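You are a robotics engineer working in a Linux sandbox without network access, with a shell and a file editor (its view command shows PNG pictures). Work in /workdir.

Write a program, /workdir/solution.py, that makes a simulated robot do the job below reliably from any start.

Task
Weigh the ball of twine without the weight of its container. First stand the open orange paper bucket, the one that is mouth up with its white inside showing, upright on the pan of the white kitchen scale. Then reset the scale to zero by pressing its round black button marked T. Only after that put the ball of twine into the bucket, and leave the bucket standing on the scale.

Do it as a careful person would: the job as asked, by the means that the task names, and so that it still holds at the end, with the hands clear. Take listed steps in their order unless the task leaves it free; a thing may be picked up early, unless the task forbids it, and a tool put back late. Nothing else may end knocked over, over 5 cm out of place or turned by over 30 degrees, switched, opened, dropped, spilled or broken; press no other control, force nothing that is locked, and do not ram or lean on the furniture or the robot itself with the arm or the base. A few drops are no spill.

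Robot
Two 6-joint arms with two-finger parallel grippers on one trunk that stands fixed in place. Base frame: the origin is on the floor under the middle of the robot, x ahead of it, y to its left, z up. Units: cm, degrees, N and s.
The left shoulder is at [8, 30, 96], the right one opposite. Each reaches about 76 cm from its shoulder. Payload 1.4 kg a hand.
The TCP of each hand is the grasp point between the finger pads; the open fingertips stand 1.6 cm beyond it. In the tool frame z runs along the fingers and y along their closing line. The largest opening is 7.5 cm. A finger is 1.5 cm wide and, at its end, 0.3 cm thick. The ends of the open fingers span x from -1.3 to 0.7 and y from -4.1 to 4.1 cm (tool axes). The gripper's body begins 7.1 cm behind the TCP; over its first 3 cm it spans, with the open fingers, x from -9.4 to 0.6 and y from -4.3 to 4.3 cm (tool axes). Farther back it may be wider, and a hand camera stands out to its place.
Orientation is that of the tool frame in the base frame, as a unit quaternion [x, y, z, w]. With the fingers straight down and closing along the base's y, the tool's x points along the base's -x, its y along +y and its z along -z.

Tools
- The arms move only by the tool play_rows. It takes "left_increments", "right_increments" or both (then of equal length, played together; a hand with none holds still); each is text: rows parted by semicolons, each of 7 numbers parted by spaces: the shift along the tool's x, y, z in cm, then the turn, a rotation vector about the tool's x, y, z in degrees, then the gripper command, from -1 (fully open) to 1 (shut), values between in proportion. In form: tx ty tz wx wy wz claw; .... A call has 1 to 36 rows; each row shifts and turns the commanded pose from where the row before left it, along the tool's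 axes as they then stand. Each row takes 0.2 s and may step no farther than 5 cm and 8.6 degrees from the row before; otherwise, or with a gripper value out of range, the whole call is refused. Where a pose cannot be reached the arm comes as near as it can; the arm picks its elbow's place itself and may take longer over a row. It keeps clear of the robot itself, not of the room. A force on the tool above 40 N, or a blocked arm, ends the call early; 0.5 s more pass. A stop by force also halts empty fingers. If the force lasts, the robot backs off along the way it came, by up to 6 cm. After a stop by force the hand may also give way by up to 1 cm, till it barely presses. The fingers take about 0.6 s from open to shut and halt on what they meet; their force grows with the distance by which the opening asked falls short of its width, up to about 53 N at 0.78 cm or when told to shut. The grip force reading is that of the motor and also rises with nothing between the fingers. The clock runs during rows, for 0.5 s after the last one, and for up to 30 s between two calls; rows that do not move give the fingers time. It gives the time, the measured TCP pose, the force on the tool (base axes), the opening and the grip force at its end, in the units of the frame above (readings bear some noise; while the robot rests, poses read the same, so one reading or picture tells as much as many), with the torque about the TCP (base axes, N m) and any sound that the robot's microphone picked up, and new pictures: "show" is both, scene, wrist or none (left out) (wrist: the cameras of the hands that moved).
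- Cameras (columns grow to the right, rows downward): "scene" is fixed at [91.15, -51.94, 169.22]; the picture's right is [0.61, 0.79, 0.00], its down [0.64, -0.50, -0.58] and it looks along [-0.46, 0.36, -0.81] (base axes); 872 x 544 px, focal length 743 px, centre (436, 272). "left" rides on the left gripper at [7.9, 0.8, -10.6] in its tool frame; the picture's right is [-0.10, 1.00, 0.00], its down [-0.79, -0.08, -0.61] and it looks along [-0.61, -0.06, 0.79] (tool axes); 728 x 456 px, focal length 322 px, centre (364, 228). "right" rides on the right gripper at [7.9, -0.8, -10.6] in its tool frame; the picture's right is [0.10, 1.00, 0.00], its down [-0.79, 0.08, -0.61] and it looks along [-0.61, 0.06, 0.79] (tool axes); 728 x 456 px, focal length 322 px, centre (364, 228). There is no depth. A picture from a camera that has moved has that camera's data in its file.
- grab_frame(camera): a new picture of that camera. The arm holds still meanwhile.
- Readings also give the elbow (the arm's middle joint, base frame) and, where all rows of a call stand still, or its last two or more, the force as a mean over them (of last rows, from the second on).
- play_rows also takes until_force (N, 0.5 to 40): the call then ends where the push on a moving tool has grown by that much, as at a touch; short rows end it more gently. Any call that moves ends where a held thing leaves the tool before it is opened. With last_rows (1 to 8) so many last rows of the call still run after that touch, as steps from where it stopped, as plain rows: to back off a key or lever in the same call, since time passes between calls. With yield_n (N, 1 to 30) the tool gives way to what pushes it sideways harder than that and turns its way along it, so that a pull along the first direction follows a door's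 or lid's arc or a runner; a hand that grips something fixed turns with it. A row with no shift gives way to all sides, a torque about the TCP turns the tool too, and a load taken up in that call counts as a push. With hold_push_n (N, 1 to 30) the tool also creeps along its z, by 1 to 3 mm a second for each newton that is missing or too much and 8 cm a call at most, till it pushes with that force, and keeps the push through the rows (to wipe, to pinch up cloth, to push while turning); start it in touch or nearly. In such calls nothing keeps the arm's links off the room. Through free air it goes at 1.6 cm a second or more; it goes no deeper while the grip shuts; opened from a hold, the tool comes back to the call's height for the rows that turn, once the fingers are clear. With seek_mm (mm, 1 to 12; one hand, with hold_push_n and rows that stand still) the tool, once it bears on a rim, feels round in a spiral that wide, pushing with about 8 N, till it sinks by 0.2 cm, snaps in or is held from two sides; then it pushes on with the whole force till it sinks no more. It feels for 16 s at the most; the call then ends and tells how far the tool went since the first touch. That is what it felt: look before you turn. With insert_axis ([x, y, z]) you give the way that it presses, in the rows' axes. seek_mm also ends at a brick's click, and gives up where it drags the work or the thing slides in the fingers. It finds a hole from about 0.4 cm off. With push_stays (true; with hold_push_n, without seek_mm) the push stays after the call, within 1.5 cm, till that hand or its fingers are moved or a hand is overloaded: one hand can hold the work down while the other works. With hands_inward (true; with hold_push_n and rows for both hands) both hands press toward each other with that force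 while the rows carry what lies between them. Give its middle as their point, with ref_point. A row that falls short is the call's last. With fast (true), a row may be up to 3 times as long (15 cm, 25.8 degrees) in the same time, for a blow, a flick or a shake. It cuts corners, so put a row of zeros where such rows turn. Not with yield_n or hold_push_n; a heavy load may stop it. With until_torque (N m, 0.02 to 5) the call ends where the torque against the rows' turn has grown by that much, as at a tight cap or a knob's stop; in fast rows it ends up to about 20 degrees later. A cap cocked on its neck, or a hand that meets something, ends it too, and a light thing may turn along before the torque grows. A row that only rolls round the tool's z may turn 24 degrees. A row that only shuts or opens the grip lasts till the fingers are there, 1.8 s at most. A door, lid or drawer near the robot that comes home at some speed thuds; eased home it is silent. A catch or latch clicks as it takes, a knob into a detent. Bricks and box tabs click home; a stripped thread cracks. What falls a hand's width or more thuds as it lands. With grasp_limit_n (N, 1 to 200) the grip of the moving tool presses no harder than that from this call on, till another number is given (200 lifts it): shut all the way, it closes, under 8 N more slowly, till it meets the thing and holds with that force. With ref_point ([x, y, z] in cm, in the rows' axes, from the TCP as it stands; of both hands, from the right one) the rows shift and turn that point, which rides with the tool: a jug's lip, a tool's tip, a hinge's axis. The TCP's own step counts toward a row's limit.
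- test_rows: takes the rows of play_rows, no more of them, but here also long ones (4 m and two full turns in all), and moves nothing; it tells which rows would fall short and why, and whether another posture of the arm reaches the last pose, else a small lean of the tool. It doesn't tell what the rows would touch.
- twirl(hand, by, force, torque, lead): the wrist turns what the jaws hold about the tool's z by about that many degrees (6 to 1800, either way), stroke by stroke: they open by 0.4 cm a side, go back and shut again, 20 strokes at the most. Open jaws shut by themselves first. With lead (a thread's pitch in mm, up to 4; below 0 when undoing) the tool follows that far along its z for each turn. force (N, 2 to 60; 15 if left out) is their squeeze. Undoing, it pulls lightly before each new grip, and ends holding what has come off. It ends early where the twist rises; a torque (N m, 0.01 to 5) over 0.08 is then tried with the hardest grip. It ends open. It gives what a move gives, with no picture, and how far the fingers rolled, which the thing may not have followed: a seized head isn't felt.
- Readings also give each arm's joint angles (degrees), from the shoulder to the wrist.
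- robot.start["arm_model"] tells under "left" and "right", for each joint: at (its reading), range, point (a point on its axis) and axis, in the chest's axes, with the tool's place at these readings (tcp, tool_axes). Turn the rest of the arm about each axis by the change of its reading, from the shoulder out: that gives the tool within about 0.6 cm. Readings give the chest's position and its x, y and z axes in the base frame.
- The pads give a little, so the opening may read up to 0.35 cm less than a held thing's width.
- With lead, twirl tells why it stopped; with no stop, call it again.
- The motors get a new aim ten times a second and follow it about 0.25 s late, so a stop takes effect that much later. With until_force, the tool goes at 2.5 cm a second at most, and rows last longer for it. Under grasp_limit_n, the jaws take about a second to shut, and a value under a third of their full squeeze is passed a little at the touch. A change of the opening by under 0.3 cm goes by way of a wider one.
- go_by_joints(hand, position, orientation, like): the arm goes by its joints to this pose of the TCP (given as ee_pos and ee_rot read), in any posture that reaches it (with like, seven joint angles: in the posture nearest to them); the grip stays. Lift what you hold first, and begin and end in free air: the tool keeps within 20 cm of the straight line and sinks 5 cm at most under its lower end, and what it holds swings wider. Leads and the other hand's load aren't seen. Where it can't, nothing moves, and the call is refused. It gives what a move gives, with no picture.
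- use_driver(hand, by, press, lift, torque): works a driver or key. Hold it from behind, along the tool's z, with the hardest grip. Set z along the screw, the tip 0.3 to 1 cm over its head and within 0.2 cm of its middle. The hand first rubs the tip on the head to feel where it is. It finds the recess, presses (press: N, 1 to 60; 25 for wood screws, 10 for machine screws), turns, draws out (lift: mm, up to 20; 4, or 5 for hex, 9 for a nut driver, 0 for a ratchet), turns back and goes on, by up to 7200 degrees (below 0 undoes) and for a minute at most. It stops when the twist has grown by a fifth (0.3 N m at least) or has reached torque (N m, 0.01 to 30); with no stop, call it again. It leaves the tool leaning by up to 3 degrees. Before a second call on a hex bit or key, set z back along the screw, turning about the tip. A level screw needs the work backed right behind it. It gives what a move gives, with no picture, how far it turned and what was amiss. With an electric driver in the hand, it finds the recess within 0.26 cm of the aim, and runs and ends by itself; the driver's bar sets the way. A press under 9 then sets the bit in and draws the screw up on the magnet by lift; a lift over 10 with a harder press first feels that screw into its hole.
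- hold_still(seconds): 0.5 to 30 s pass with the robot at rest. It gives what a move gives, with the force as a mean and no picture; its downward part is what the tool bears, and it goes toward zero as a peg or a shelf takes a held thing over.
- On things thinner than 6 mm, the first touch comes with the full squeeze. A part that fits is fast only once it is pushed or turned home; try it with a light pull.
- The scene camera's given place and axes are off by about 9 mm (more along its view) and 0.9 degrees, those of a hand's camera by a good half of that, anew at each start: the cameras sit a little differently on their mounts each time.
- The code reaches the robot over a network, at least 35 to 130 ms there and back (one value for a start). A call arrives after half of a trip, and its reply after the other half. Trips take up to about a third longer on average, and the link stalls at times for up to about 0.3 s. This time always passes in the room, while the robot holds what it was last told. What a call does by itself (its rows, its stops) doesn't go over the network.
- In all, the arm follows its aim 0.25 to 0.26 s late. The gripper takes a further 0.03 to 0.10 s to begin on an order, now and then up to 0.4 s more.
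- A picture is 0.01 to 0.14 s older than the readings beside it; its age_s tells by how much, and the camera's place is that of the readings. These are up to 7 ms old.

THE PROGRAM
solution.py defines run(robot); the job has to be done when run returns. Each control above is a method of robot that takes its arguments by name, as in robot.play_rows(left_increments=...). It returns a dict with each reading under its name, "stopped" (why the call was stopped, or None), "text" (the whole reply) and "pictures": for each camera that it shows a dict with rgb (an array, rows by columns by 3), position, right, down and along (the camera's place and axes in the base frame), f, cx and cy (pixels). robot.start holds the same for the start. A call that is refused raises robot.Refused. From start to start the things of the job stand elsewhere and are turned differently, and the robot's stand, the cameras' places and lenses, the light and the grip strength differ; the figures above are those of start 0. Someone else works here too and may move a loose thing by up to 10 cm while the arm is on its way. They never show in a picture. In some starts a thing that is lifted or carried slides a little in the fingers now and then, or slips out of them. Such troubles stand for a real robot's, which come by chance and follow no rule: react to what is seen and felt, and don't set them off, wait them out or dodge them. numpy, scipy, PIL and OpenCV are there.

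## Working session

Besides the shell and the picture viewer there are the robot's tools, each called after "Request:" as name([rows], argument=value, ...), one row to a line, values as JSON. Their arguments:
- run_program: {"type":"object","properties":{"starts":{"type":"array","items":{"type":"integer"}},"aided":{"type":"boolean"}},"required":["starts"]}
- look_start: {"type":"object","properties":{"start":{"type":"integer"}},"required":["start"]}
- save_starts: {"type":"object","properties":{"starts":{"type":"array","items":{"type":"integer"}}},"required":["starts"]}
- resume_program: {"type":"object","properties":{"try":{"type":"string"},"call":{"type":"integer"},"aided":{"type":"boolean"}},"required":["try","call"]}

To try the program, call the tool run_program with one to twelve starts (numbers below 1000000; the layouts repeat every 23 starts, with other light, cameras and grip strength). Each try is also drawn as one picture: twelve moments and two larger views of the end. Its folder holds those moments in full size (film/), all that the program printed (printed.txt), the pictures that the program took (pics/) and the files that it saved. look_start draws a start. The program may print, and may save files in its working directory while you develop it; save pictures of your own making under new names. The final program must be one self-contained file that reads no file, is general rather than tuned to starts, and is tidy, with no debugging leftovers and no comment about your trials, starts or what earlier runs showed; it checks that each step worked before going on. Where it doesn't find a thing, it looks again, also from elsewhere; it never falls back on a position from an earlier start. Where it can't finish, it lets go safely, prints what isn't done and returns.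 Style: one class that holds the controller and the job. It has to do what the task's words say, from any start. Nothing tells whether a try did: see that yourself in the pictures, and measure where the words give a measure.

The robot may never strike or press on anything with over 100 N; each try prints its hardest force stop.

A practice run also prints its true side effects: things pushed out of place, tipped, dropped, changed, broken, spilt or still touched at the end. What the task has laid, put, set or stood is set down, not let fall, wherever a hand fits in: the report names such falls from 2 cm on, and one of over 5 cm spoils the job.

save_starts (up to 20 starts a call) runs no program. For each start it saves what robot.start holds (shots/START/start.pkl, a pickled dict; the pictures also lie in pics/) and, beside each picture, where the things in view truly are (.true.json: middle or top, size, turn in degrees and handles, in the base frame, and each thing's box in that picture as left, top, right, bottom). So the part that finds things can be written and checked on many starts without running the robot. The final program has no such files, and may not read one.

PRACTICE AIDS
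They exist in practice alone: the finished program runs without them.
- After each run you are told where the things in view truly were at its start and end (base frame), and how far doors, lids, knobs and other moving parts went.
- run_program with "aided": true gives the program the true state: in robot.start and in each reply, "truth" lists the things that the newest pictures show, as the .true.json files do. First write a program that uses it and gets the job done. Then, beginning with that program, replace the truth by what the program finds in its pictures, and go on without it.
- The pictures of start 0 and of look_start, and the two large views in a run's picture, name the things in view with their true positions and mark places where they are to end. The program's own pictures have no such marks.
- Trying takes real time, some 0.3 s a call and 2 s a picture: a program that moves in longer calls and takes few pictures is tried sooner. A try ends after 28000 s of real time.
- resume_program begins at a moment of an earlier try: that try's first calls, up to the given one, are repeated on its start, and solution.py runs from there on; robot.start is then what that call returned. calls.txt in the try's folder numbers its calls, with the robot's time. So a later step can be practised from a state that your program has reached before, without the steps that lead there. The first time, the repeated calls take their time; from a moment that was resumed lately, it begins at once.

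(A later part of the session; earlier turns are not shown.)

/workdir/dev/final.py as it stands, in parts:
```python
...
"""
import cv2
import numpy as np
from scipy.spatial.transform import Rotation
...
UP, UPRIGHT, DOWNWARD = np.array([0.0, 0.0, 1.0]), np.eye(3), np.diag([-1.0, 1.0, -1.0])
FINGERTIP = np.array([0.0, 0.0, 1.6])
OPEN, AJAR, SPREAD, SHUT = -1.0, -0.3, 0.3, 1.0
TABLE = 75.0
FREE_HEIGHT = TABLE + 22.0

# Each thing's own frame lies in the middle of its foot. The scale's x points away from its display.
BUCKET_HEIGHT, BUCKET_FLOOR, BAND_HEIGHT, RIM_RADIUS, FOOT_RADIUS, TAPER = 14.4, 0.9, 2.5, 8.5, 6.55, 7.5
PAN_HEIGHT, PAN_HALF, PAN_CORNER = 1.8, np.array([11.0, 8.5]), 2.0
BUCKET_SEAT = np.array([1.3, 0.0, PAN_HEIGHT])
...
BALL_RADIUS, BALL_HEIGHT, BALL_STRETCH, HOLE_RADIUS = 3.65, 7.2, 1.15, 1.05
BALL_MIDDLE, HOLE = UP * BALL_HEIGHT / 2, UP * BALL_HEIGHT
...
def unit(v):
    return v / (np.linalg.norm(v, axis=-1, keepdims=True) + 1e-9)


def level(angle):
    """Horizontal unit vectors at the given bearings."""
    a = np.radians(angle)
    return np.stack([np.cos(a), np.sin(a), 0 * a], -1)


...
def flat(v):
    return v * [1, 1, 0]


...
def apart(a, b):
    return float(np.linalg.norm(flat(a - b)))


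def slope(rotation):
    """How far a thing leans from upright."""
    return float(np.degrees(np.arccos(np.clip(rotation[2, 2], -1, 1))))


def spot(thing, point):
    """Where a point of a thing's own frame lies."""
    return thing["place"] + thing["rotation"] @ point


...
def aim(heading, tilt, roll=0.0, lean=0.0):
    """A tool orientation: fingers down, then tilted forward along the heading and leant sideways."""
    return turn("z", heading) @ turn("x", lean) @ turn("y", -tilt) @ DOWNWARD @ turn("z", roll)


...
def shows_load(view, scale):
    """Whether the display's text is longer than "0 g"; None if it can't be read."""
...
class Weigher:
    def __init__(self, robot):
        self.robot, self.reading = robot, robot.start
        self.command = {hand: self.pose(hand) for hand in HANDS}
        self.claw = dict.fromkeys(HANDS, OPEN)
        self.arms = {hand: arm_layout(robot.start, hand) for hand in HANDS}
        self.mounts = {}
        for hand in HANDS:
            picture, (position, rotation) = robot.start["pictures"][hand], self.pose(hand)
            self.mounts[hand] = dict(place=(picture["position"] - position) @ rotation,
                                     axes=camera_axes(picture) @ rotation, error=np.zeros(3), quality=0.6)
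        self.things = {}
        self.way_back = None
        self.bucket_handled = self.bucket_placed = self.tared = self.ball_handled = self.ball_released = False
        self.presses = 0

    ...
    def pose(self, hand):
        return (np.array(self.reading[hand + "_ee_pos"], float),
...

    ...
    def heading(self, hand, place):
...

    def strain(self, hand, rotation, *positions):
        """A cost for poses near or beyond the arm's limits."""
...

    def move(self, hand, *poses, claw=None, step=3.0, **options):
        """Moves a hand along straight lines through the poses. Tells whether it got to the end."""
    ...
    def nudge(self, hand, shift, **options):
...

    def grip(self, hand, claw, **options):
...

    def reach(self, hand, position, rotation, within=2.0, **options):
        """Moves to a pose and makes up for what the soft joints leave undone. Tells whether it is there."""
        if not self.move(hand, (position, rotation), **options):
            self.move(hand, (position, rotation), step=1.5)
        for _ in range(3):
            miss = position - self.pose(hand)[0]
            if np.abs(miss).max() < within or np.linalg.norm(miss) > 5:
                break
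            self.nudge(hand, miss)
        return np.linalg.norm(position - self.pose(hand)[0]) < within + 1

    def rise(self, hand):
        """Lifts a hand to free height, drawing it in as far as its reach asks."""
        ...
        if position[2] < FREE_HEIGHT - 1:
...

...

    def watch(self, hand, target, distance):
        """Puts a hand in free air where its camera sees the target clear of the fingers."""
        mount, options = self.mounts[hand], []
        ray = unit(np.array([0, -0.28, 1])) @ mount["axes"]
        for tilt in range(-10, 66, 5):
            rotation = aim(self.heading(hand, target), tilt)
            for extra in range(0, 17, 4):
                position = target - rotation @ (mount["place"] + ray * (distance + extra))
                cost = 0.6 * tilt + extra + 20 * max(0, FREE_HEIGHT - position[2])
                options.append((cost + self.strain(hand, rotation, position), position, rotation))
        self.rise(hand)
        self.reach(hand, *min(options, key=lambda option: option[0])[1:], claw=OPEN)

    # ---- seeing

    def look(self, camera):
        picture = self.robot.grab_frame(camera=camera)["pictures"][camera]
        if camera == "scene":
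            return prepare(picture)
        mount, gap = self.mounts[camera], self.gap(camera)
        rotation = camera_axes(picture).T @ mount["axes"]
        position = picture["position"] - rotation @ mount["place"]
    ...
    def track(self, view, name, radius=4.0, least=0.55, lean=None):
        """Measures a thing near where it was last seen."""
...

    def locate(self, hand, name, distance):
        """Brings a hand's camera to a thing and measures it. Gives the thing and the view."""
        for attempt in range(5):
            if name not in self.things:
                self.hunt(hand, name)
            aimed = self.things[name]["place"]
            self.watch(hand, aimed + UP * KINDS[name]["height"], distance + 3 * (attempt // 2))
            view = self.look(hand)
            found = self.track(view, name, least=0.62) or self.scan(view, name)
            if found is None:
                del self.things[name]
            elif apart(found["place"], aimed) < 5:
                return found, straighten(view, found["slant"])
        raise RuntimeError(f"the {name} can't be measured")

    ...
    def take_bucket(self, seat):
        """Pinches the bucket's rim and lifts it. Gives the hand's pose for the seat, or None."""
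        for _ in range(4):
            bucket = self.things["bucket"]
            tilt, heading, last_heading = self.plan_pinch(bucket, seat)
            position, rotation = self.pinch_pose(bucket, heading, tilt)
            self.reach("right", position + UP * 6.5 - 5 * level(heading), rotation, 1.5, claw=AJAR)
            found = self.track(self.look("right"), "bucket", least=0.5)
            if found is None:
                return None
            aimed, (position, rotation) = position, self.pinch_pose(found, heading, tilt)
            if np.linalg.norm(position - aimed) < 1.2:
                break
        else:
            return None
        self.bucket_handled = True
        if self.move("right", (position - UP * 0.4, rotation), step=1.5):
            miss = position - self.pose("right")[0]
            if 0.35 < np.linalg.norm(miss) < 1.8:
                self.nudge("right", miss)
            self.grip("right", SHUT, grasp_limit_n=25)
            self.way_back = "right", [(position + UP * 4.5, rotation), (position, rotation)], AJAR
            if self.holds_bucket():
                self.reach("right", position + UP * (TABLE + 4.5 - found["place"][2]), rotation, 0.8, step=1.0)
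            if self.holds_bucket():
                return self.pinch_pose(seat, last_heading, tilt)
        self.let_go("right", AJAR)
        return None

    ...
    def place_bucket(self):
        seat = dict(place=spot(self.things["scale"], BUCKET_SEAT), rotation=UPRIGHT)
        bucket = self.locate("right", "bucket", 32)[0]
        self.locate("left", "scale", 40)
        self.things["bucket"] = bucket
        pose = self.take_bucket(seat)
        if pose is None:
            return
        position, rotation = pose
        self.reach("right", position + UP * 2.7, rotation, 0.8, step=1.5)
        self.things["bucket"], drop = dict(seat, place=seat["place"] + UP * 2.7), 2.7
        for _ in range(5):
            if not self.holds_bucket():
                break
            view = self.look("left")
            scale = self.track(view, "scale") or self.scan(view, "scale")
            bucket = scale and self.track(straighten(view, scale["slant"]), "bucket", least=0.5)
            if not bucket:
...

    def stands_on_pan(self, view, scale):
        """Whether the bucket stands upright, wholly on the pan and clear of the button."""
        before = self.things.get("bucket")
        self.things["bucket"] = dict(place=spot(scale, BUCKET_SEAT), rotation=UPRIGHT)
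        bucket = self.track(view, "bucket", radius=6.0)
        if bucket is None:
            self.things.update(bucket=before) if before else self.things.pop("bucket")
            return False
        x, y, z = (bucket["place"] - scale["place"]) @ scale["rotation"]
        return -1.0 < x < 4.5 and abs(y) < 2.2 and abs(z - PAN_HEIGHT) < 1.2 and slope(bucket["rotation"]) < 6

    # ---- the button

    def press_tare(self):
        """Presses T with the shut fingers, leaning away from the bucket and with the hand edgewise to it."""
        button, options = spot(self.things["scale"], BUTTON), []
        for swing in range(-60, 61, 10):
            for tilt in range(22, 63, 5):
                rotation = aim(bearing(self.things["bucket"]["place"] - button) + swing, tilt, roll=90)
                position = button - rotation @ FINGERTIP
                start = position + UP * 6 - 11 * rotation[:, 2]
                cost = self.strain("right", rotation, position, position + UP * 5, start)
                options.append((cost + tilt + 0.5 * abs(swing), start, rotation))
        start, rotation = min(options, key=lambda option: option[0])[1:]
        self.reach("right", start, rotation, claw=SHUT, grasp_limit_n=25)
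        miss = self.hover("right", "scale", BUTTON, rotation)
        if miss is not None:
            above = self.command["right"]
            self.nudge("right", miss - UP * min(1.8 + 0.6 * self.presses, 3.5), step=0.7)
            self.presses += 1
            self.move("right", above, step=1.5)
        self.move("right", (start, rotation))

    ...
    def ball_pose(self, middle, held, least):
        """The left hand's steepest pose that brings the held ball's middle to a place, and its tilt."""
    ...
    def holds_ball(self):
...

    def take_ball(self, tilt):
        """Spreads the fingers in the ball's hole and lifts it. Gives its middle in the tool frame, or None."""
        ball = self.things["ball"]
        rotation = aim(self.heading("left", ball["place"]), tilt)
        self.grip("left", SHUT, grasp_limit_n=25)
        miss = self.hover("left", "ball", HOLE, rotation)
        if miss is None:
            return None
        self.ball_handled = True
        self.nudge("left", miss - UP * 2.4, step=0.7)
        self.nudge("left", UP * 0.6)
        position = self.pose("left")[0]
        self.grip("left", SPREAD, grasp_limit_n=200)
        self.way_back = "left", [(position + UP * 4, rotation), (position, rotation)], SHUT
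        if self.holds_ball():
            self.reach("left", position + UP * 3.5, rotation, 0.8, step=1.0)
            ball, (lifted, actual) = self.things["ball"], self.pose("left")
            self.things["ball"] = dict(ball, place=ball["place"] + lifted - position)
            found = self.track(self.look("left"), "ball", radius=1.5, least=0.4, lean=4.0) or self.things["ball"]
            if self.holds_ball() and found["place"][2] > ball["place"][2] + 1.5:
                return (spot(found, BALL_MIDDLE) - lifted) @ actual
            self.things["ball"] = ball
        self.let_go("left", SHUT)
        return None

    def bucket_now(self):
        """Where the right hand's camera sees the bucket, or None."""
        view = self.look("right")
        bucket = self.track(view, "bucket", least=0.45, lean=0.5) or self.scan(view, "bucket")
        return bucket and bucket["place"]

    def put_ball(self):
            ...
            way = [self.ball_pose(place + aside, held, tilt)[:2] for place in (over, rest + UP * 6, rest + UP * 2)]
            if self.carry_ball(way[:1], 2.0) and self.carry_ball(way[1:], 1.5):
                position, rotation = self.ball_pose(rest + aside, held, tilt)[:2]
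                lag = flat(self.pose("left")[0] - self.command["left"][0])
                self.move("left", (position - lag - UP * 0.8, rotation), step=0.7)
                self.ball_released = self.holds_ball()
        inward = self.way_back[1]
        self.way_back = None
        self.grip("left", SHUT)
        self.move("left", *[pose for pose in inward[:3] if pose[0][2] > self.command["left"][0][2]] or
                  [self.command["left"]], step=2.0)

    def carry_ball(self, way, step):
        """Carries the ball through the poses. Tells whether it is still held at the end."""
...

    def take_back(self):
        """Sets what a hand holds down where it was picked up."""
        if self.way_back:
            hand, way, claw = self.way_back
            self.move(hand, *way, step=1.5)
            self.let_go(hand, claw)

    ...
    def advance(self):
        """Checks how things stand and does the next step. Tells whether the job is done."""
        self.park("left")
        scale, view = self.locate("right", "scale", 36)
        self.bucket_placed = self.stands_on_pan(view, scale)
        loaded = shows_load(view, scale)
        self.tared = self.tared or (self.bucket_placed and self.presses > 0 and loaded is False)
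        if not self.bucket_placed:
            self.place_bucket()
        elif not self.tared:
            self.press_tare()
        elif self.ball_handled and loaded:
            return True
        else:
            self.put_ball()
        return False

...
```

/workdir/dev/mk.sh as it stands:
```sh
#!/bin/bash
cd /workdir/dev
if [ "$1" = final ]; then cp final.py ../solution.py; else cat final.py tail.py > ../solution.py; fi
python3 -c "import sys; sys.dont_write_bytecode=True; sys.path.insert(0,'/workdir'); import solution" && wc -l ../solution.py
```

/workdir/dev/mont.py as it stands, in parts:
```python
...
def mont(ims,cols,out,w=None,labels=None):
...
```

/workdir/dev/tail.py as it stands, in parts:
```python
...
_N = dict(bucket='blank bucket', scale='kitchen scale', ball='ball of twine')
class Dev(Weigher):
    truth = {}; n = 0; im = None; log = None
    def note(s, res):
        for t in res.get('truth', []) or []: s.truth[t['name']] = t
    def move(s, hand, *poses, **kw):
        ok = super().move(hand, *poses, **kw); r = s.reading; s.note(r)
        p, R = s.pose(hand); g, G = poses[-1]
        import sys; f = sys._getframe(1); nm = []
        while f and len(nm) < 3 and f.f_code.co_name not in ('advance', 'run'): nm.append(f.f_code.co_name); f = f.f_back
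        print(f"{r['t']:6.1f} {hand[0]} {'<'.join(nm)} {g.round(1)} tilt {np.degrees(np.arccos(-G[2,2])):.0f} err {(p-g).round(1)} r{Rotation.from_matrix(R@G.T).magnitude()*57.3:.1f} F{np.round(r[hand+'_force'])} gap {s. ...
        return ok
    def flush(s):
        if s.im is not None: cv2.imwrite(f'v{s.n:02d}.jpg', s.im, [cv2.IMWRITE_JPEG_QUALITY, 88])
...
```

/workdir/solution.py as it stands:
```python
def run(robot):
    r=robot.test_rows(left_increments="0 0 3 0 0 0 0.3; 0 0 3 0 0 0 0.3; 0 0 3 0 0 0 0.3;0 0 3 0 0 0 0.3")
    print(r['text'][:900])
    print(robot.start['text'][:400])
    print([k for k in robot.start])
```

```bash
cd /workdir/dev && python3 - <<'EOF'
s=open('final.py').read()
def rep(a,b,cnt=1):
    global s
    assert s.count(a)>=1,a
    s=s.replace(a,b) if cnt==0 else s.replace(a,b,cnt)
def between(a,b,new):
    global s
    i=s.index(a); j=s.index(b,i); s=s[:i]+new+s[j:]
rep('import cv2\n','from itertools import product\n\nimport cv2\n')
rep('FREE_HEIGHT = TABLE + 22.0\n','FREE_HEIGHT, ELBOW_ROOM = TABLE + 22.0, 27.0\n')
rep('self.nudge(hand, miss)\n        return','self.nudge(hand, 0.8 * miss)\n        return')
between('    def watch(self','    # ---- seeing','''    def watch(self, hand, target, distance, room=0.0):
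        """Puts a hand in free air, at least `room` aside of the target, with its camera on it."""
        mount, inward, options = self.mounts[hand], -np.sign(self.arms[hand]["base"][1]), []
        for swing, tilt in product((0, 15, 30), range(-10, 66, 5)):
            rotation = aim(self.heading(hand, target) + inward * swing, tilt)
            for extra in range(0, 21, 4):
                ray = unit(np.array([0, -0.28, 1])) @ mount["axes"] * (distance + extra)
                position = target - rotation @ (mount["place"] + ray)
                cost = 0.6 * tilt + 0.2 * swing + extra + self.strain(hand, rotation, position)
                cost += 20 * max(0, FREE_HEIGHT - position[2]) + 8 * max(0, room - apart(position, target))
                options.append((cost, position, rotation))
        self.rise(hand)
        self.reach(hand, *min(options, key=lambda option: option[0])[1:], claw=OPEN)

''')
rep('def locate(self, hand, name, distance):','def locate(self, hand, name, distance, room=0.0):')
rep('distance + 3 * (attempt // 2))','distance + 3 * (attempt // 2), room)')
rep('''self.locate("left", "scale", 40)
        self.things''','''self.locate("left", "scale", 36, ELBOW_ROOM - 3)
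        self.things''')
rep('''self.reach("right", position + UP * (TABLE + 4.5 - found["place"][2]), rotation, 0.8, step=1.0)''','''self.move("right", (position + UP * max(2.5, TABLE + 5 - found["place"][2]), rotation), step=1.0)''')
rep('''self.reach("right", position + UP * 2.7, rotation, 0.8, step=1.5)''','''self.reach("right", position + UP * 2.7, rotation, 1.5, step=1.5)''')
rep(', claw=SHUT, grasp_limit_n=25)',', claw=SHUT)')
rep('''            self.nudge("right", miss - UP * min(1.8 + 0.6 * self.presses, 3.5), step=0.7)
            self.presses += 1
''','''            self.nudge("right", miss - UP * 0.8, step=0.6)
            for _ in range(3 + min(self.presses, 2)):
                if "click" not in self.reading.get("heard", ""):
                    self.nudge("right", -UP * 0.6, step=0.3)
            self.presses += 1
''')
rep('self.grip("left", SHUT, grasp_limit_n=25)','self.grip("left", SHUT)')
rep('self.grip("left", SPREAD, grasp_limit_n=200)','self.grip("left", SPREAD)')
rep('self.reach("left", position + UP * 3.5, rotation, 0.8, step=1.0)','self.move("left", (position + UP * 4.3, rotation), step=1.0)')
between('    def bucket_now','    def take_back','''    def carry_ball(self, *way, step=2.0):
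        """Carries the ball through the poses. Tells whether it got there and is still held."""
        self.way_back[1][:0] = way[::-1]
        return self.move("left", *way, step=step) and self.holds_ball()

    def lower_ball(self, bucket, held, tilt):
        """Takes the ball over the rim, sets it on the bucket's floor and draws the hand out."""
        rest = bucket + UP * BUCKET_FLOOR + BALL_MIDDLE
        rest = rest + level(self.heading("left", rest)) * min(0.13 * (self.ball_pose(rest, held, tilt)[2] - 22), 2.2)
        over, deep, near, down = (self.ball_pose(rest + UP * height, held, tilt)[:2] for height in (16.3, 6, 2, 0))
        if not self.carry_ball(over):
            return
        if self.move("left", deep, near, step=1.5) and self.holds_ball():
            lag = flat(self.pose("left")[0] - near[0])
            self.move("left", (down[0] - lag - UP * 0.8, down[1]), step=0.7)
        if self.holds_ball() and self.pose("left")[0][2] < down[0][2] + 3:
            self.grip("left", SHUT)
            self.ball_released, self.way_back = True, None
        self.move("left", *[pose for pose in (deep, over) if pose[0][2] > self.pose("left")[0][2] - 2], step=2.0)

    def put_ball(self):
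        if not self.stands_on_pan("right", ELBOW_ROOM):
            return
        watched = self.things["bucket"]["place"]
        if not self.stands_on_pan("left"):
            return
        bucket = self.things["bucket"]["place"]
        ball = self.locate("left", "ball", 27)[0]
        tilt = max(self.ball_pose(spot(ball, HOLE) + UP * 5, FINGERTIP, 22)[2],
                   min(30, self.ball_pose(bucket + UP * BUCKET_FLOOR + HOLE, FINGERTIP, 22)[2]))
        held = self.take_ball(tilt)
        if held is None:
            return
        position, rotation = self.command["left"]
        middle = position + rotation @ held
        beside = flat(bucket) + unit(flat(middle - bucket)) * min(15.5, apart(middle, bucket))
        heights = middle[2], bucket[2] + BUCKET_HEIGHT + BALL_RADIUS + 2.8
        if self.carry_ball(*[self.ball_pose(beside + UP * height, held, tilt)[:2] for height in heights]):
            found = self.track(self.look("right"), "bucket", lean=0.5)
            if found:
                moved = flat(found["place"] - watched)
                self.lower_ball(bucket + moved * (np.linalg.norm(moved) > 1.2), held, tilt)
        if self.holds_ball():
            self.take_back()
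        self.way_back = None

''')
between('    def stands_on_pan','    # ---- the button','''    def stands_on_pan(self, hand, room=0.0):
        """Looks at the scale and reads it. Tells whether the bucket stands upright, wholly on its pan."""
        scale, view = self.locate(hand, "scale", 36, room)
        self.loaded, before = shows_load(view, scale), self.things.get("bucket")
        self.things["bucket"] = dict(place=spot(scale, BUCKET_SEAT), rotation=UPRIGHT)
        bucket = self.track(view, "bucket", radius=6.0)
        if bucket is None:
            del self.things["bucket"]
            if before:
                self.things["bucket"] = before
            return False
        x, y, z = (bucket["place"] - scale["place"]) @ scale["rotation"]
        return -1.0 < x < 4.5 and abs(y) < 2.2 and abs(z - PAN_HEIGHT) < 1.2 and slope(bucket["rotation"]) < 6

''')
rep('''        scale, view = self.locate("right", "scale", 36)
        self.bucket_placed = self.stands_on_pan(view, scale)
        loaded = shows_load(view, scale)
        self.tared = self.tared or (self.bucket_placed and self.presses > 0 and loaded is False)
''','''        self.bucket_placed = self.stands_on_pan("right")
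        self.tared = self.tared or (self.bucket_placed and self.presses > 0 and self.loaded is False)
''')
rep('self.ball_handled and loaded','self.ball_handled and self.loaded')
rep('        self.way_back = None\n        self.bucket_handled','        self.way_back = self.loaded = None\n        self.bucket_handled')
open('final.py','w').write(s)
t=open('tail.py').read()
t=t.replace("[k for k in r if 'reach' in k])","[str(r[k])[:150] for k in r if 'reach' in k])")
t=t.replace("        return ok\n    def flush","        if 'click' in r.get('heard', '') and hand == 'right' and PEEK: s.look('right')\n        return ok\n    def flush")
t=t.replace("class Dev(Weigher):","PEEK = True\nclass Dev(Weigher):")
open('tail.py','w').write(t)
EOF
./mk.sh
cat > vm.py <<'EOF'
import sys,cv2,glob
from mont import mont
d=glob.glob(f'/workdir/runs/{int(sys.argv[1]):03d}_*')[0]
ns=sys.argv[4:] or [f[-6:-4] for f in sorted(glob.glob(d+'/v*.jpg'))]
ims=[cv2.resize(cv2.imread(f'{d}/v{int(n):02d}.jpg'),(728,456)) for n in ns]
mont(ims,int(sys.argv[2]),'/workdir/dev/c.jpg',int(sys.argv[3]),ns)
EOF
```

```text
910 ../solution.py
```

Request:
run_program(starts=[1,7,14,21], aided=true)

```text
start 1: the program ran to its end; ended at 105 s after 65 calls; force stops 0; side effects: none; picture: runs/009_start1/film.png
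truly, at the start (base frame, cm): blank bucket middle [56.3, -23.5, 82.2], turned 4.0 degrees; kitchen scale middle [50.1, 5.0, 75.9], turned -90.0 degrees; kitchen scale tare button middle [41.5, -0.5, 76.9], slid to -0.0 (shut 0.0, open 0.2); ball of twine middle [44.9, 26.3, 78.6], turned -101.0 degrees; masking tape middle [65.6, 22.0, 76.2], turned -90.0 degrees; twine length middle [77.9, -36.8, 75.1]; twine length middle [78.0, -38.6, 75.4]; twine length middle [76.5, -44.3, 75.3]; twine length middle [77.1, -44.4, 75.6]; twine length middle [77.2, -43.8, 75.1]; twine length middle [79.7, -40.5, 75.4]; twine length middle [80.4, -38.5, 75.2]; twine length middle [78.9, -47.1, 75.2]
truly, at the end (base frame, cm): blank bucket middle [51.5, 4.4, 84.0], turned -7.0 degrees; kitchen scale middle [50.1, 5.0, 75.9], turned -90.0 degrees; ball of twine middle [51.3, 4.8, 81.3], turned -135.0 degrees; masking tape middle [65.6, 22.0, 76.2], turned -90.0 degrees
truly, parts that move: kitchen scale tare button slides from 0 (shut) to 2 (open) mm: -0 at the start, -0 to 2 on the way, -0 at the end
     ball [44.5 26.3 75.1] q0.93 [1. 1.] lean 0.1 slant [-1.1 -2.5] true-err [-0.4 -0.   0.1] tilt 0 
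  71.7 l reach<hover<take_ball [43.9 26.3 85.8] tilt 22 err [0.1 0.1 0.4] r0.3 F[-1.  0.  2.] gap 0.0 
  72.5 l nudge<reach<hover [43.8 26.2 85.4] tilt 22 err [0.2 0.1 0.5] r0.3 F[0. 0. 2.] gap 0.0 
   look v15 left
       ball [44.6 26.2 75. ] q0.92 [1. 1.] lean 0.1 slant [-1.2 -2.4] true-err [-0.3 -0.1  0. ] tilt 0 
  74.6 l nudge<take_ball<put_ball [43.8 26.2 80.8] tilt 22 err [0.9 0.  1.6] r1.8 F[-0.  2.  8.] gap 0.0 
  75.4 l nudge<take_ball<put_ball [43.8 26.2 81.4] tilt 22 err [ 0.8 -0.   1.1] r1.8 F[1. 2. 5.] gap 0.0 
  81.5 l nudge<grip<take_ball [43.8 26.2 81.4] tilt 22 err [0.9 0.1 1.1] r1.9 F[-0. -0.  1.] gap 0.04 
  83.2 l take_ball<put_ball [44.6 26.2 86.8] tilt 22 err [-0.6 -0.  -1. ] r1.5 F[ 0.  0. -3.] gap 0.05 
   look v16 left
       ball [44.  26.1 78.3] q0.86 [1.   0.67] lean 1.0 slant [-0.5  0.1] true-err [ 0.  -0.1  0.1] tilt 3 
  86.4 l carry_ball<put_ball [ 46.6  19.4 101.7] tilt 22 err [-0.3  0.2 -0.4] r0.8 F[-6.  2. -6.] gap 0.08 
   look v17 right [-0.29  0.3   0.45] 0.92
       bucket [51.9  3.  75.8] q0.85 [0.9  0.99 0.83 1.   1.  ] lean 1.1 slant [-2.3  1.2] true-err [ 0.5 -1.6 -1. ] tilt 0 
  88.9 l carry_ball<lower_ball<put_ball [ 50.4   4.8 101.6] tilt 30 err [-0.1  0.1 -0.1] r0.8 F[-10.   5.  -7.] gap 0.09 
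  91.5 l lower_ball<put_ball [50.9  4.5 87.3] tilt 22 err [-0.1  0.1  0.5] r0.2 F[ 3. -3.  2.] gap 0.13 
  93.1 l lower_ball<put_ball [51.   4.4 84.5] tilt 22 err [-0.1  0.   0.9] r0.3 F[-1.  0.  2.] gap 0.12 
  93.8 l nudge<grip<lower_ball [51.   4.4 84.5] tilt 22 err [-0.  -0.   0.9] r0.3 F[-3.  2.  0.] gap 0.0 
  96.4 l lower_ball<put_ball [ 50.4   4.8 101.6] tilt 30 err [ 0.1  0.1 -0.5] r0.6 F[-2.  1. -2.] gap 0.0 
== advance {'placed': True, 'presses': 1, 'tared': True} cpu 12
  99.4 l reach<park [32.4 35.6 98. ] tilt 10 err [ 0.4 -0.1  0. ] r0.2 F[ 1.  0. -0.] gap 7.49 
 101.2 r reach<watch<locate [41.4 -2.4 98.6] tilt 15 err [ 0.2 -0.3  0.5] r0.8 F[-6. -6. -2.] gap 7.49 
   look v18 right [-0.29  0.3   0.45] 0.92
       scale [50.4  3.9 74.6] q0.80 [0.78 1.   1.  ] lean 0.5 slant [-1.8  1.2] true-err [ 0.3 -1.1 -0.4] tilt 0 
       shows_load True
       bucket [51.6  3.1 76.5] q0.76 [0.76 0.85 0.79 1.   0.88] lean 1.2 slant [-0.  0.] true-err [ 0.2 -1.2 -0.3] tilt 0 
 104.6 r reach<park [ 32.4 -35.6  98. ] tilt 10 err [ 0.6 -0.2 -0.1] r0.4 F[ 4. -0.  1.] gap 7.49 
The ball is in the bucket on the zeroed scale.

start 7: the program ran to its end; ended at 134 s after 93 calls; force stops 0; side effects: none; picture: runs/009_start7/film.png
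truly, at the start (base frame, cm): blank bucket middle [67.3, -17.2, 82.2], turned -104.0 degrees; kitchen scale middle [60.0, 9.5, 75.9], turned -90.0 degrees; kitchen scale tare button middle [51.4, 4.0, 76.9], slid to -0.0 (shut 0.0, open 0.2); ball of twine middle [60.4, 33.5, 78.6], turned 99.0 degrees; masking tape middle [75.5, 26.5, 76.2], turned -90.0 degrees
truly, at the end (base frame, cm): blank bucket middle [61.5, 14.5, 84.0], turned -93.0 degrees; kitchen scale middle [58.7, 13.6, 75.9], turned -76.0 degrees; kitchen scale tare button middle [51.7, 6.1, 76.9], slid to -0.0 (shut 0.0, open 0.2); ball of twine middle [58.8, 12.8, 81.3], turned 77.0 degrees
truly, parts that move: kitchen scale tare button slides from 0 (shut) to 2 (open) mm: -0 at the start, -0 to 1.4 on the way, -0 at the end
4 left
       ball [60.1 33.4 74.6] q0.89 [0.94 1.  ] lean 0.1 slant [-0.5 -1.4] true-err [-0.4 -0.1 -0.4] tilt 0 
 100.3 l reach<hover<take_ball [59.4 33.4 85.3] tilt 24 err [0.1 0.3 0.9] r0.8 F[0. 0. 2.] gap 0.0 
 101.1 l nudge<reach<hover [59.3 33.1 84.6] tilt 24 err [0.  0.2 0.7] r0.5 F[1. 1. 2.] gap 0.0 
   look v25 left
       ball [60.1 33.4 74.6] q0.92 [1.   0.99] lean 0.1 slant [-0.1 -1.9] true-err [-0.3 -0.1 -0.4] tilt 0 
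 103.4 l nudge<take_ball<put_ball [59.4 33.1 80.2] tilt 24 err [0.8 0.2 1.9] r2.4 F[-4.  1.  5.] gap 0.0 
 104.2 l nudge<take_ball<put_ball [59.4 33.1 80.8] tilt 24 err [0.8 0.2 1.3] r2.4 F[-4.  0.  2.] gap 0.0 
 109.9 l nudge<grip<take_ball [59.4 33.1 80.8] tilt 24 err [0.8 0.2 1.3] r2.5 F[-1.  1.  3.] gap 0.0 
 111.7 l take_ball<put_ball [60.2 33.3 86.4] tilt 24 err [-0.4  0.  -0.4] r0.6 F[-7.  0. -2.] gap 0.0 
   look v26 left
       ball [59.8 33.3 78.5] q0.83 [0.98 0.56] lean 1.2 slant [-0.2 -0.6] true-err [-0.1 -0.2 -0.3] tilt 3 
 114.8 l carry_ball<put_ball [ 59.4  29.3 101. ] tilt 34 err [-0.1  0.1 -1.5] r1.8 F[9. 0. 1.] gap 0.04 
   look v27 right [ 0.03  0.13 -0.15] 0.91
       bucket [60.3 13.6 76.1] q0.86 [1.   0.99 0.76 1.   1.  ] lean 3.4 slant [ 5.2 -4.3] true-err [-0.8 -0.7 -0.7] tilt 0 
 117.7 l carry_ball<lower_ball<put_ball [ 58.   13.  100.9] tilt 36 err [-0.3  0.3 -0.4] r0.9 F[-12.   4.  -7.] gap 0.07 
 120.3 l lower_ball<put_ball [58.8 12.8 86.7] tilt 24 err [-0.3  0.   0.1] r0.4 F[ 8. -2.  1.] gap 0.09 
 122.0 l lower_ball<put_ball [59.1 12.8 83.9] tilt 24 err [-0.3  0.   1.2] r0.2 F[ 4. -1.  6.] gap 0.11 
 123.0 l nudge<grip<lower_ball [59.1 12.8 83.9] tilt 24 err [-0.3  0.   1.2] r0.2 F[-6.  2.  0.] gap 0.0 
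 125.7 l lower_ball<put_ball [ 58.   13.  100.9] tilt 36 err [ 0.   0.1 -0.9] r0.9 F[-6.  3. -5.] gap 0.0 
== advance {'placed': True, 'presses': 1, 'tared': True} cpu 17
 128.8 l reach<park [32.4 35.6 98. ] tilt 10 err [ 0.3  0.  -0.1] r0.5 F[5. 0. 2.] gap 7.52 
 130.1 r reach<watch<locate [44.3  1.1 99.4] tilt 25 err [ 0.1 -0.3 -0.5] r0.9 F[-10. -10.  -5.] gap 7.43 
   look v28 right [ 0.03  0.13 -0.15] 0.91
       scale [59.1 14.4 76. ] q0.87 [1.   0.92 1.  ] lean 1.2 slant [ 2.9 -0.7] true-err [0.4 0.7 1. ] tilt 0 
       shows_load True
       bucket [61.5 14.9 78. ] q0.84 [1.   0.95 0.75 1.   0.99] lean 0.8 slant [ 0. -0.] true-err [-0.   0.3  1.2] tilt 0 
 133.9 r reach<park [ 32.4 -35.6  98. ] tilt 10 err [0.2 0.  0.1] r1.0 F[5. 0. 1.] gap 7.43 
The ball is in the bucket on the zeroed scale.

start 14: the program ran to its end; ended at 106 s after 68 calls; force stops 0; side effects: none; picture: runs/009_start14/film.png
truly, at the start (base frame, cm): blank bucket middle [44.8, -28.7, 82.2], turned -84.0 degrees; kitchen scale middle [43.1, 1.8, 75.9], turned -86.0 degrees; kitchen scale tare button middle [34.9, -4.3, 76.9], slid to -0.0 (shut 0.0, open 0.2); ball of twine middle [42.2, 30.0, 78.6], turned -52.0 degrees; masking tape middle [58.8, 22.0, 76.2], turned -90.0 degrees; twine length middle [67.9, -36.8, 75.1]; twine length middle [68.0, -38.6, 75.4]; twine length middle [66.5, -44.3, 75.3]; twine length middle [67.1, -44.4, 75.6]; twine length middle [67.2, -43.8, 75.1]; twine length middle [69.7, -40.5, 75.4]; twine length middle [70.4, -38.5, 75.2]; twine length middle [71.7, -39.0, 75.2]; twine length middle [68.9, -47.1, 75.2]; twine length middle [71.5, -41.9, 75.6]; twine length middle [73.8, -39.8, 75.3]
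truly, at the end (base frame, cm): blank bucket middle [45.0, 2.3, 84.0], turned -51.0 degrees; kitchen scale middle [43.1, 1.8, 75.9], turned -86.0 degrees; ball of twine middle [44.6, 3.1, 81.3], turned -90.0 degrees; masking tape middle [58.8, 22.0, 76.2], turned -90.0 degrees; twine length middle [66.5, -44.3, 75.3]; twine length middle [67.1, -44.4, 75.6]; twine length middle [67.9, -36.8, 75.1]; twine length middle [68.0, -38.6, 75.4]; twine length middle [67.2, -43.8, 75.1]; twine length middle [69.7, -40.5, 75.4]; twine length middle [70.4, -38.5, 75.2]; twine length middle [68.9, -47.1, 75.2]
truly, parts that move: kitchen scale tare button slides from 0 (shut) to 2 (open) mm: -0 at the start, -0 to 2 on the way, -0 at the end
 
   look v15 left
       ball [41.7 30.1 74.8] q0.93 [1. 1.] lean 0.1 slant [-2.  -1.9] true-err [-0.5  0.1 -0.2] tilt 0 
  72.4 l reach<hover<take_ball [41.1 30.1 85.5] tilt 22 err [0.2 0.  0.3] r0.5 F[ 2. -0.  2.] gap 0.0 
  73.1 l nudge<reach<hover [41.  30.1 85.2] tilt 22 err [0.2 0.  0.4] r0.5 F[1. 1. 2.] gap 0.0 
   look v16 left
       ball [41.8 30.  74.8] q0.92 [1. 1.] lean 0.1 slant [-1.9 -2. ] true-err [-0.4 -0.  -0.2] tilt 0 
  75.3 l nudge<take_ball<put_ball [41.  30.  80.6] tilt 22 err [0.9 0.  1.5] r2.1 F[-2. -1.  8.] gap 0.0 
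  76.0 l nudge<take_ball<put_ball [41.  30.  81.2] tilt 22 err [0.9 0.1 0.9] r2.1 F[-0. -0.  4.] gap 0.0 
  81.6 l nudge<grip<take_ball [41.  30.  81.2] tilt 22 err [0.9 0.  0.9] r2.1 F[-2. -1.  4.] gap 0.13 
  83.4 l take_ball<put_ball [41.9 30.  86.4] tilt 22 err [-0.5 -0.  -0.8] r1.9 F[ 1.  0. -3.] gap 0.14 
   look v17 left
       ball [41.2 29.9 78.2] q0.88 [1. 0.] lean 1.5 slant [-0.5  0.6] true-err [-0.1 -0.2 -0.1] tilt 4 
  86.9 l carry_ball<put_ball [ 42.9  18.9 101.4] tilt 22 err [-0.3  0.2 -0.8] r1.4 F[-2.  0. -4.] gap 0.15 
   look v18 right [-0.4  -0.38  0.22] 0.93
       bucket [43.3  3.5 76.2] q0.89 [0.91 1.   0.98 1.   1.  ] lean 2.1 slant [-2.3  0.3] true-err [-1.5  1.  -0.6] tilt 0 
  89.4 l carry_ball<lower_ball<put_ball [ 44.3   3.5 101.4] tilt 22 err [-0.1  0.3 -0. ] r0.7 F[-8.  6. -6.] gap 0.19 
  92.0 l lower_ball<put_ball [44.3  3.5 87.1] tilt 22 err [-0.   0.2  0.2] r0.5 F[-0. -0.  2.] gap 0.23 
  93.6 l lower_ball<put_ball [44.3  3.3 84.3] tilt 22 err [0.1 0.2 0.9] r0.4 F[ 0. -0.  5.] gap 0.21 
  94.8 l nudge<grip<lower_ball [44.3  3.3 84.3] tilt 22 err [0.3 0.1 0.9] r0.6 F[ 0. -0.  3.] gap 0.0 
  97.4 l lower_ball<put_ball [ 44.3   3.5 101.4] tilt 22 err [ 0.  -0.   0.3] r0.7 F[-1.  2. -2.] gap 0.0 
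== advance {'placed': True, 'presses': 1, 'tared': True} cpu 12
 100.4 l reach<park [32.4 35.6 98. ] tilt 10 err [ 0.2  0.1 -0. ] r0.5 F[-0.  0.  0.] gap 7.52 
 102.7 r reach<watch<locate [36.2 -4.1 99.2] tilt 10 err [-0.2 -0.2  0.1] r0.2 F[2. 1. 1.] gap 7.46 
   look v19 right [-0.4  -0.38  0.22] 0.93
       scale [42.9  1.7 74.8] q0.85 [0.96 1.   0.86] lean 0.5 slant [0.3 2.1] true-err [-0.2 -0.1 -0.2] tilt 0 
       shows_load True
       bucket [44.4  2.  76.8] q0.78 [0.76 1.   0.79 1.   0.86] lean 1.3 slant [-0. -0.] true-err [-0.5 -0.2 -0. ] tilt 0 
 105.8 r reach<park [ 32.4 -35.6  98. ] tilt 10 err [ 0.2  0.  -0. ] r0.4 F[2. 0. 2.] gap 7.46 
The ball is in the bucket on the zeroed scale.

start 21: the program ran to its end; ended at 266 s after 109 calls; force stops 0; side effects: ball is still touched; picture: runs/009_start21/film.png
truly, at the start (base frame, cm): blank bucket middle [49.5, -38.2, 82.2], turned -138.0 degrees; kitchen scale middle [55.2, -12.2, 75.9], turned -72.0 degrees; kitchen scale tare button middle [48.7, -20.0, 76.9], slid to -0.0 (shut 0.0, open 0.2); ball of twine middle [51.9, 21.5, 78.6], turned 158.0 degrees; masking tape middle [63.9, 17.0, 76.2], turned -90.0 degrees; twine handle middle [49.7, -87.2, 83.9]; twine handle middle [48.9, -87.9, 82.4]; twine handle middle [50.8, -86.9, 85.5]; twine handle middle [50.5, -87.1, 81.4]; twine handle middle [51.8, -86.9, 84.6]; twine handle middle [49.8, -87.5, 77.5]; twine handle middle [52.6, -86.8, 83.1]; twine handle middle [51.6, -86.8, 79.3]; twine handle middle [50.6, -87.0, 76.2]; twine handle middle [53.4, -87.0, 80.8]; finished bucket middle [52.0, -92.1, 88.2], turned 90.0 degrees
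truly, at the end (base frame, cm): blank bucket middle [54.2, -6.4, 84.0], turned -131.0 degrees; kitchen scale middle [55.2, -12.2, 75.9], turned -73.0 degrees; kitchen scale tare button middle [48.7, -20.0, 76.9], slid to -0.0 (shut 0.0, open 0.2); ball of twine middle [31.9, 34.9, 93.4], turned -180.0 degrees; masking tape middle [63.9, 17.0, 76.2], turned -90.0 degrees
truly, parts that move: kitchen scale tare button slides from 0 (shut) to 2 (open) mm: -0 at the start, -0 to 2 on the way, -0 at the end
 gap 0.71 
   look v31 scene
       scale [ 52.7 -12.7  75.4] q0.44 [0.57 0.29 0.  ] lean 0.0 slant [-0.  0.] true-err [-2.5 -0.5  0.4] tilt 0 REJECTED
 202.2 l reach<watch<hunt [ 38.5  30.8 101.6] tilt 10 err [-0.   0.  -0.1] r0.5 F[-6.  1. -4.] gap 0.75 
   look v32 left
       scale [71.  31.7 76.2] q0.40 [0.53 0.33 0.  ] lean 0.0 slant [ 0.3 -1.6] true-err [15.8 43.9  1.2] tilt 0 REJECTED
 210.0 l reach<watch<hunt [ 37.1   9.2 101.6] tilt 10 err [ 0.1  0.1 -0.1] r0.4 F[ 1.  0. -1.] gap 0.75 
   look v33 left
       scale [ 55.4 -12.9  75.2] q0.81 [0.78 1.   1.  ] lean 0.1 slant [-0.9 -0.9] true-err [ 0.2 -0.7  0.2] tilt 0 
 219.5 l reach<park<hunt [32.4 35.6 98. ] tilt 10 err [0.2 0.1 0. ] r1.0 F[ 2. -1.  1.] gap 0.78 
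 222.9 l reach<watch<locate [ 37.3   4.1 102. ] tilt 30 err [-0.3  0.3 -0.5] r1.5 F[-6.  5. -5.] gap 0.79 
   look v34 left
       scale [ 56.3 -15.   74.8] q0.40 [0.19 0.57 0.62] lean 0.1 slant [1.8 0.1] true-err [ 1.1 -2.8 -0.2] tilt 0 REJECTED
       scale [85.  19.8 75.8] q0.38 [0.39 0.45 0.42] lean 0.1 slant [0.9 0.6] true-err [29.8 32.   0.8] tilt 0 REJECTED
 228.5 l reach<park<hunt [32.4 35.6 98. ] tilt 10 err [-0.1 -0.2 -0.1] r0.3 F[-4. -2. -3.] gap 0.8 
   look v35 scene
       scale [ 52.6 -12.8  75.4] q0.47 [0.6 0.3 0. ] lean 0.0 slant [-0.  0.] true-err [-2.6 -0.6  0.4] tilt 0 REJECTED
 238.2 l reach<watch<hunt [ 38.5  30.8 101.6] tilt 10 err [-0.   0.1  0. ] r0.7 F[-6. -2. -5.] gap 0.84 
   look v36 left
       scale [70.  31.7 76.1] q0.45 [0.57 0.42 0.  ] lean 0.1 slant [-0.1 -2.5] true-err [14.8 43.9  1.1] tilt 0 REJECTED
 246.5 l reach<watch<hunt [ 37.1   9.2 101.6] tilt 10 err [ 0.1  0.1 -0.1] r0.4 F[ 3. -1.  0.] gap 0.84 
   look v37 left
       scale [ 55.4 -13.1  75.1] q0.81 [0.78 1.   1.  ] lean 0.1 slant [-1.  -0.9] true-err [ 0.2 -0.9  0.1] tilt 0 
 256.2 l reach<park<hunt [32.4 35.6 98. ] tilt 10 err [ 0.1 -0.1 -0. ] r1.0 F[6. 1. 1.] gap 0.9 
 259.8 l reach<watch<locate [ 37.9   3.4 101.3] tilt 30 err [-0.2  0.3 -0.3] r1.3 F[ 1.  1. -0.] gap 0.91 
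   look v38 left
       scale [ 56.6 -13.5  75. ] q0.51 [0.76 0.57 0.34] lean 0.2 slant [-1.6  0.3] true-err [ 1.4 -1.3 -0. ] tilt 0 REJECTED
       scale [ 55.6 -11.6  75.7] q0.39 [0.56 0.45 0.25] lean 0.0 slant [-1.5  0. ] true-err [0.4 0.6 0.7] tilt 0 REJECTED
Stopped: the scale can't be measured
 265.6 l reach<park [32.4 35.6 98. ] tilt 10 err [-0.  -0.2 -0.1] r0.6 F[-4. -3. -4.] gap 0.93 
Not done: standing the bucket on the scale, putting the ball into the bucket.
```

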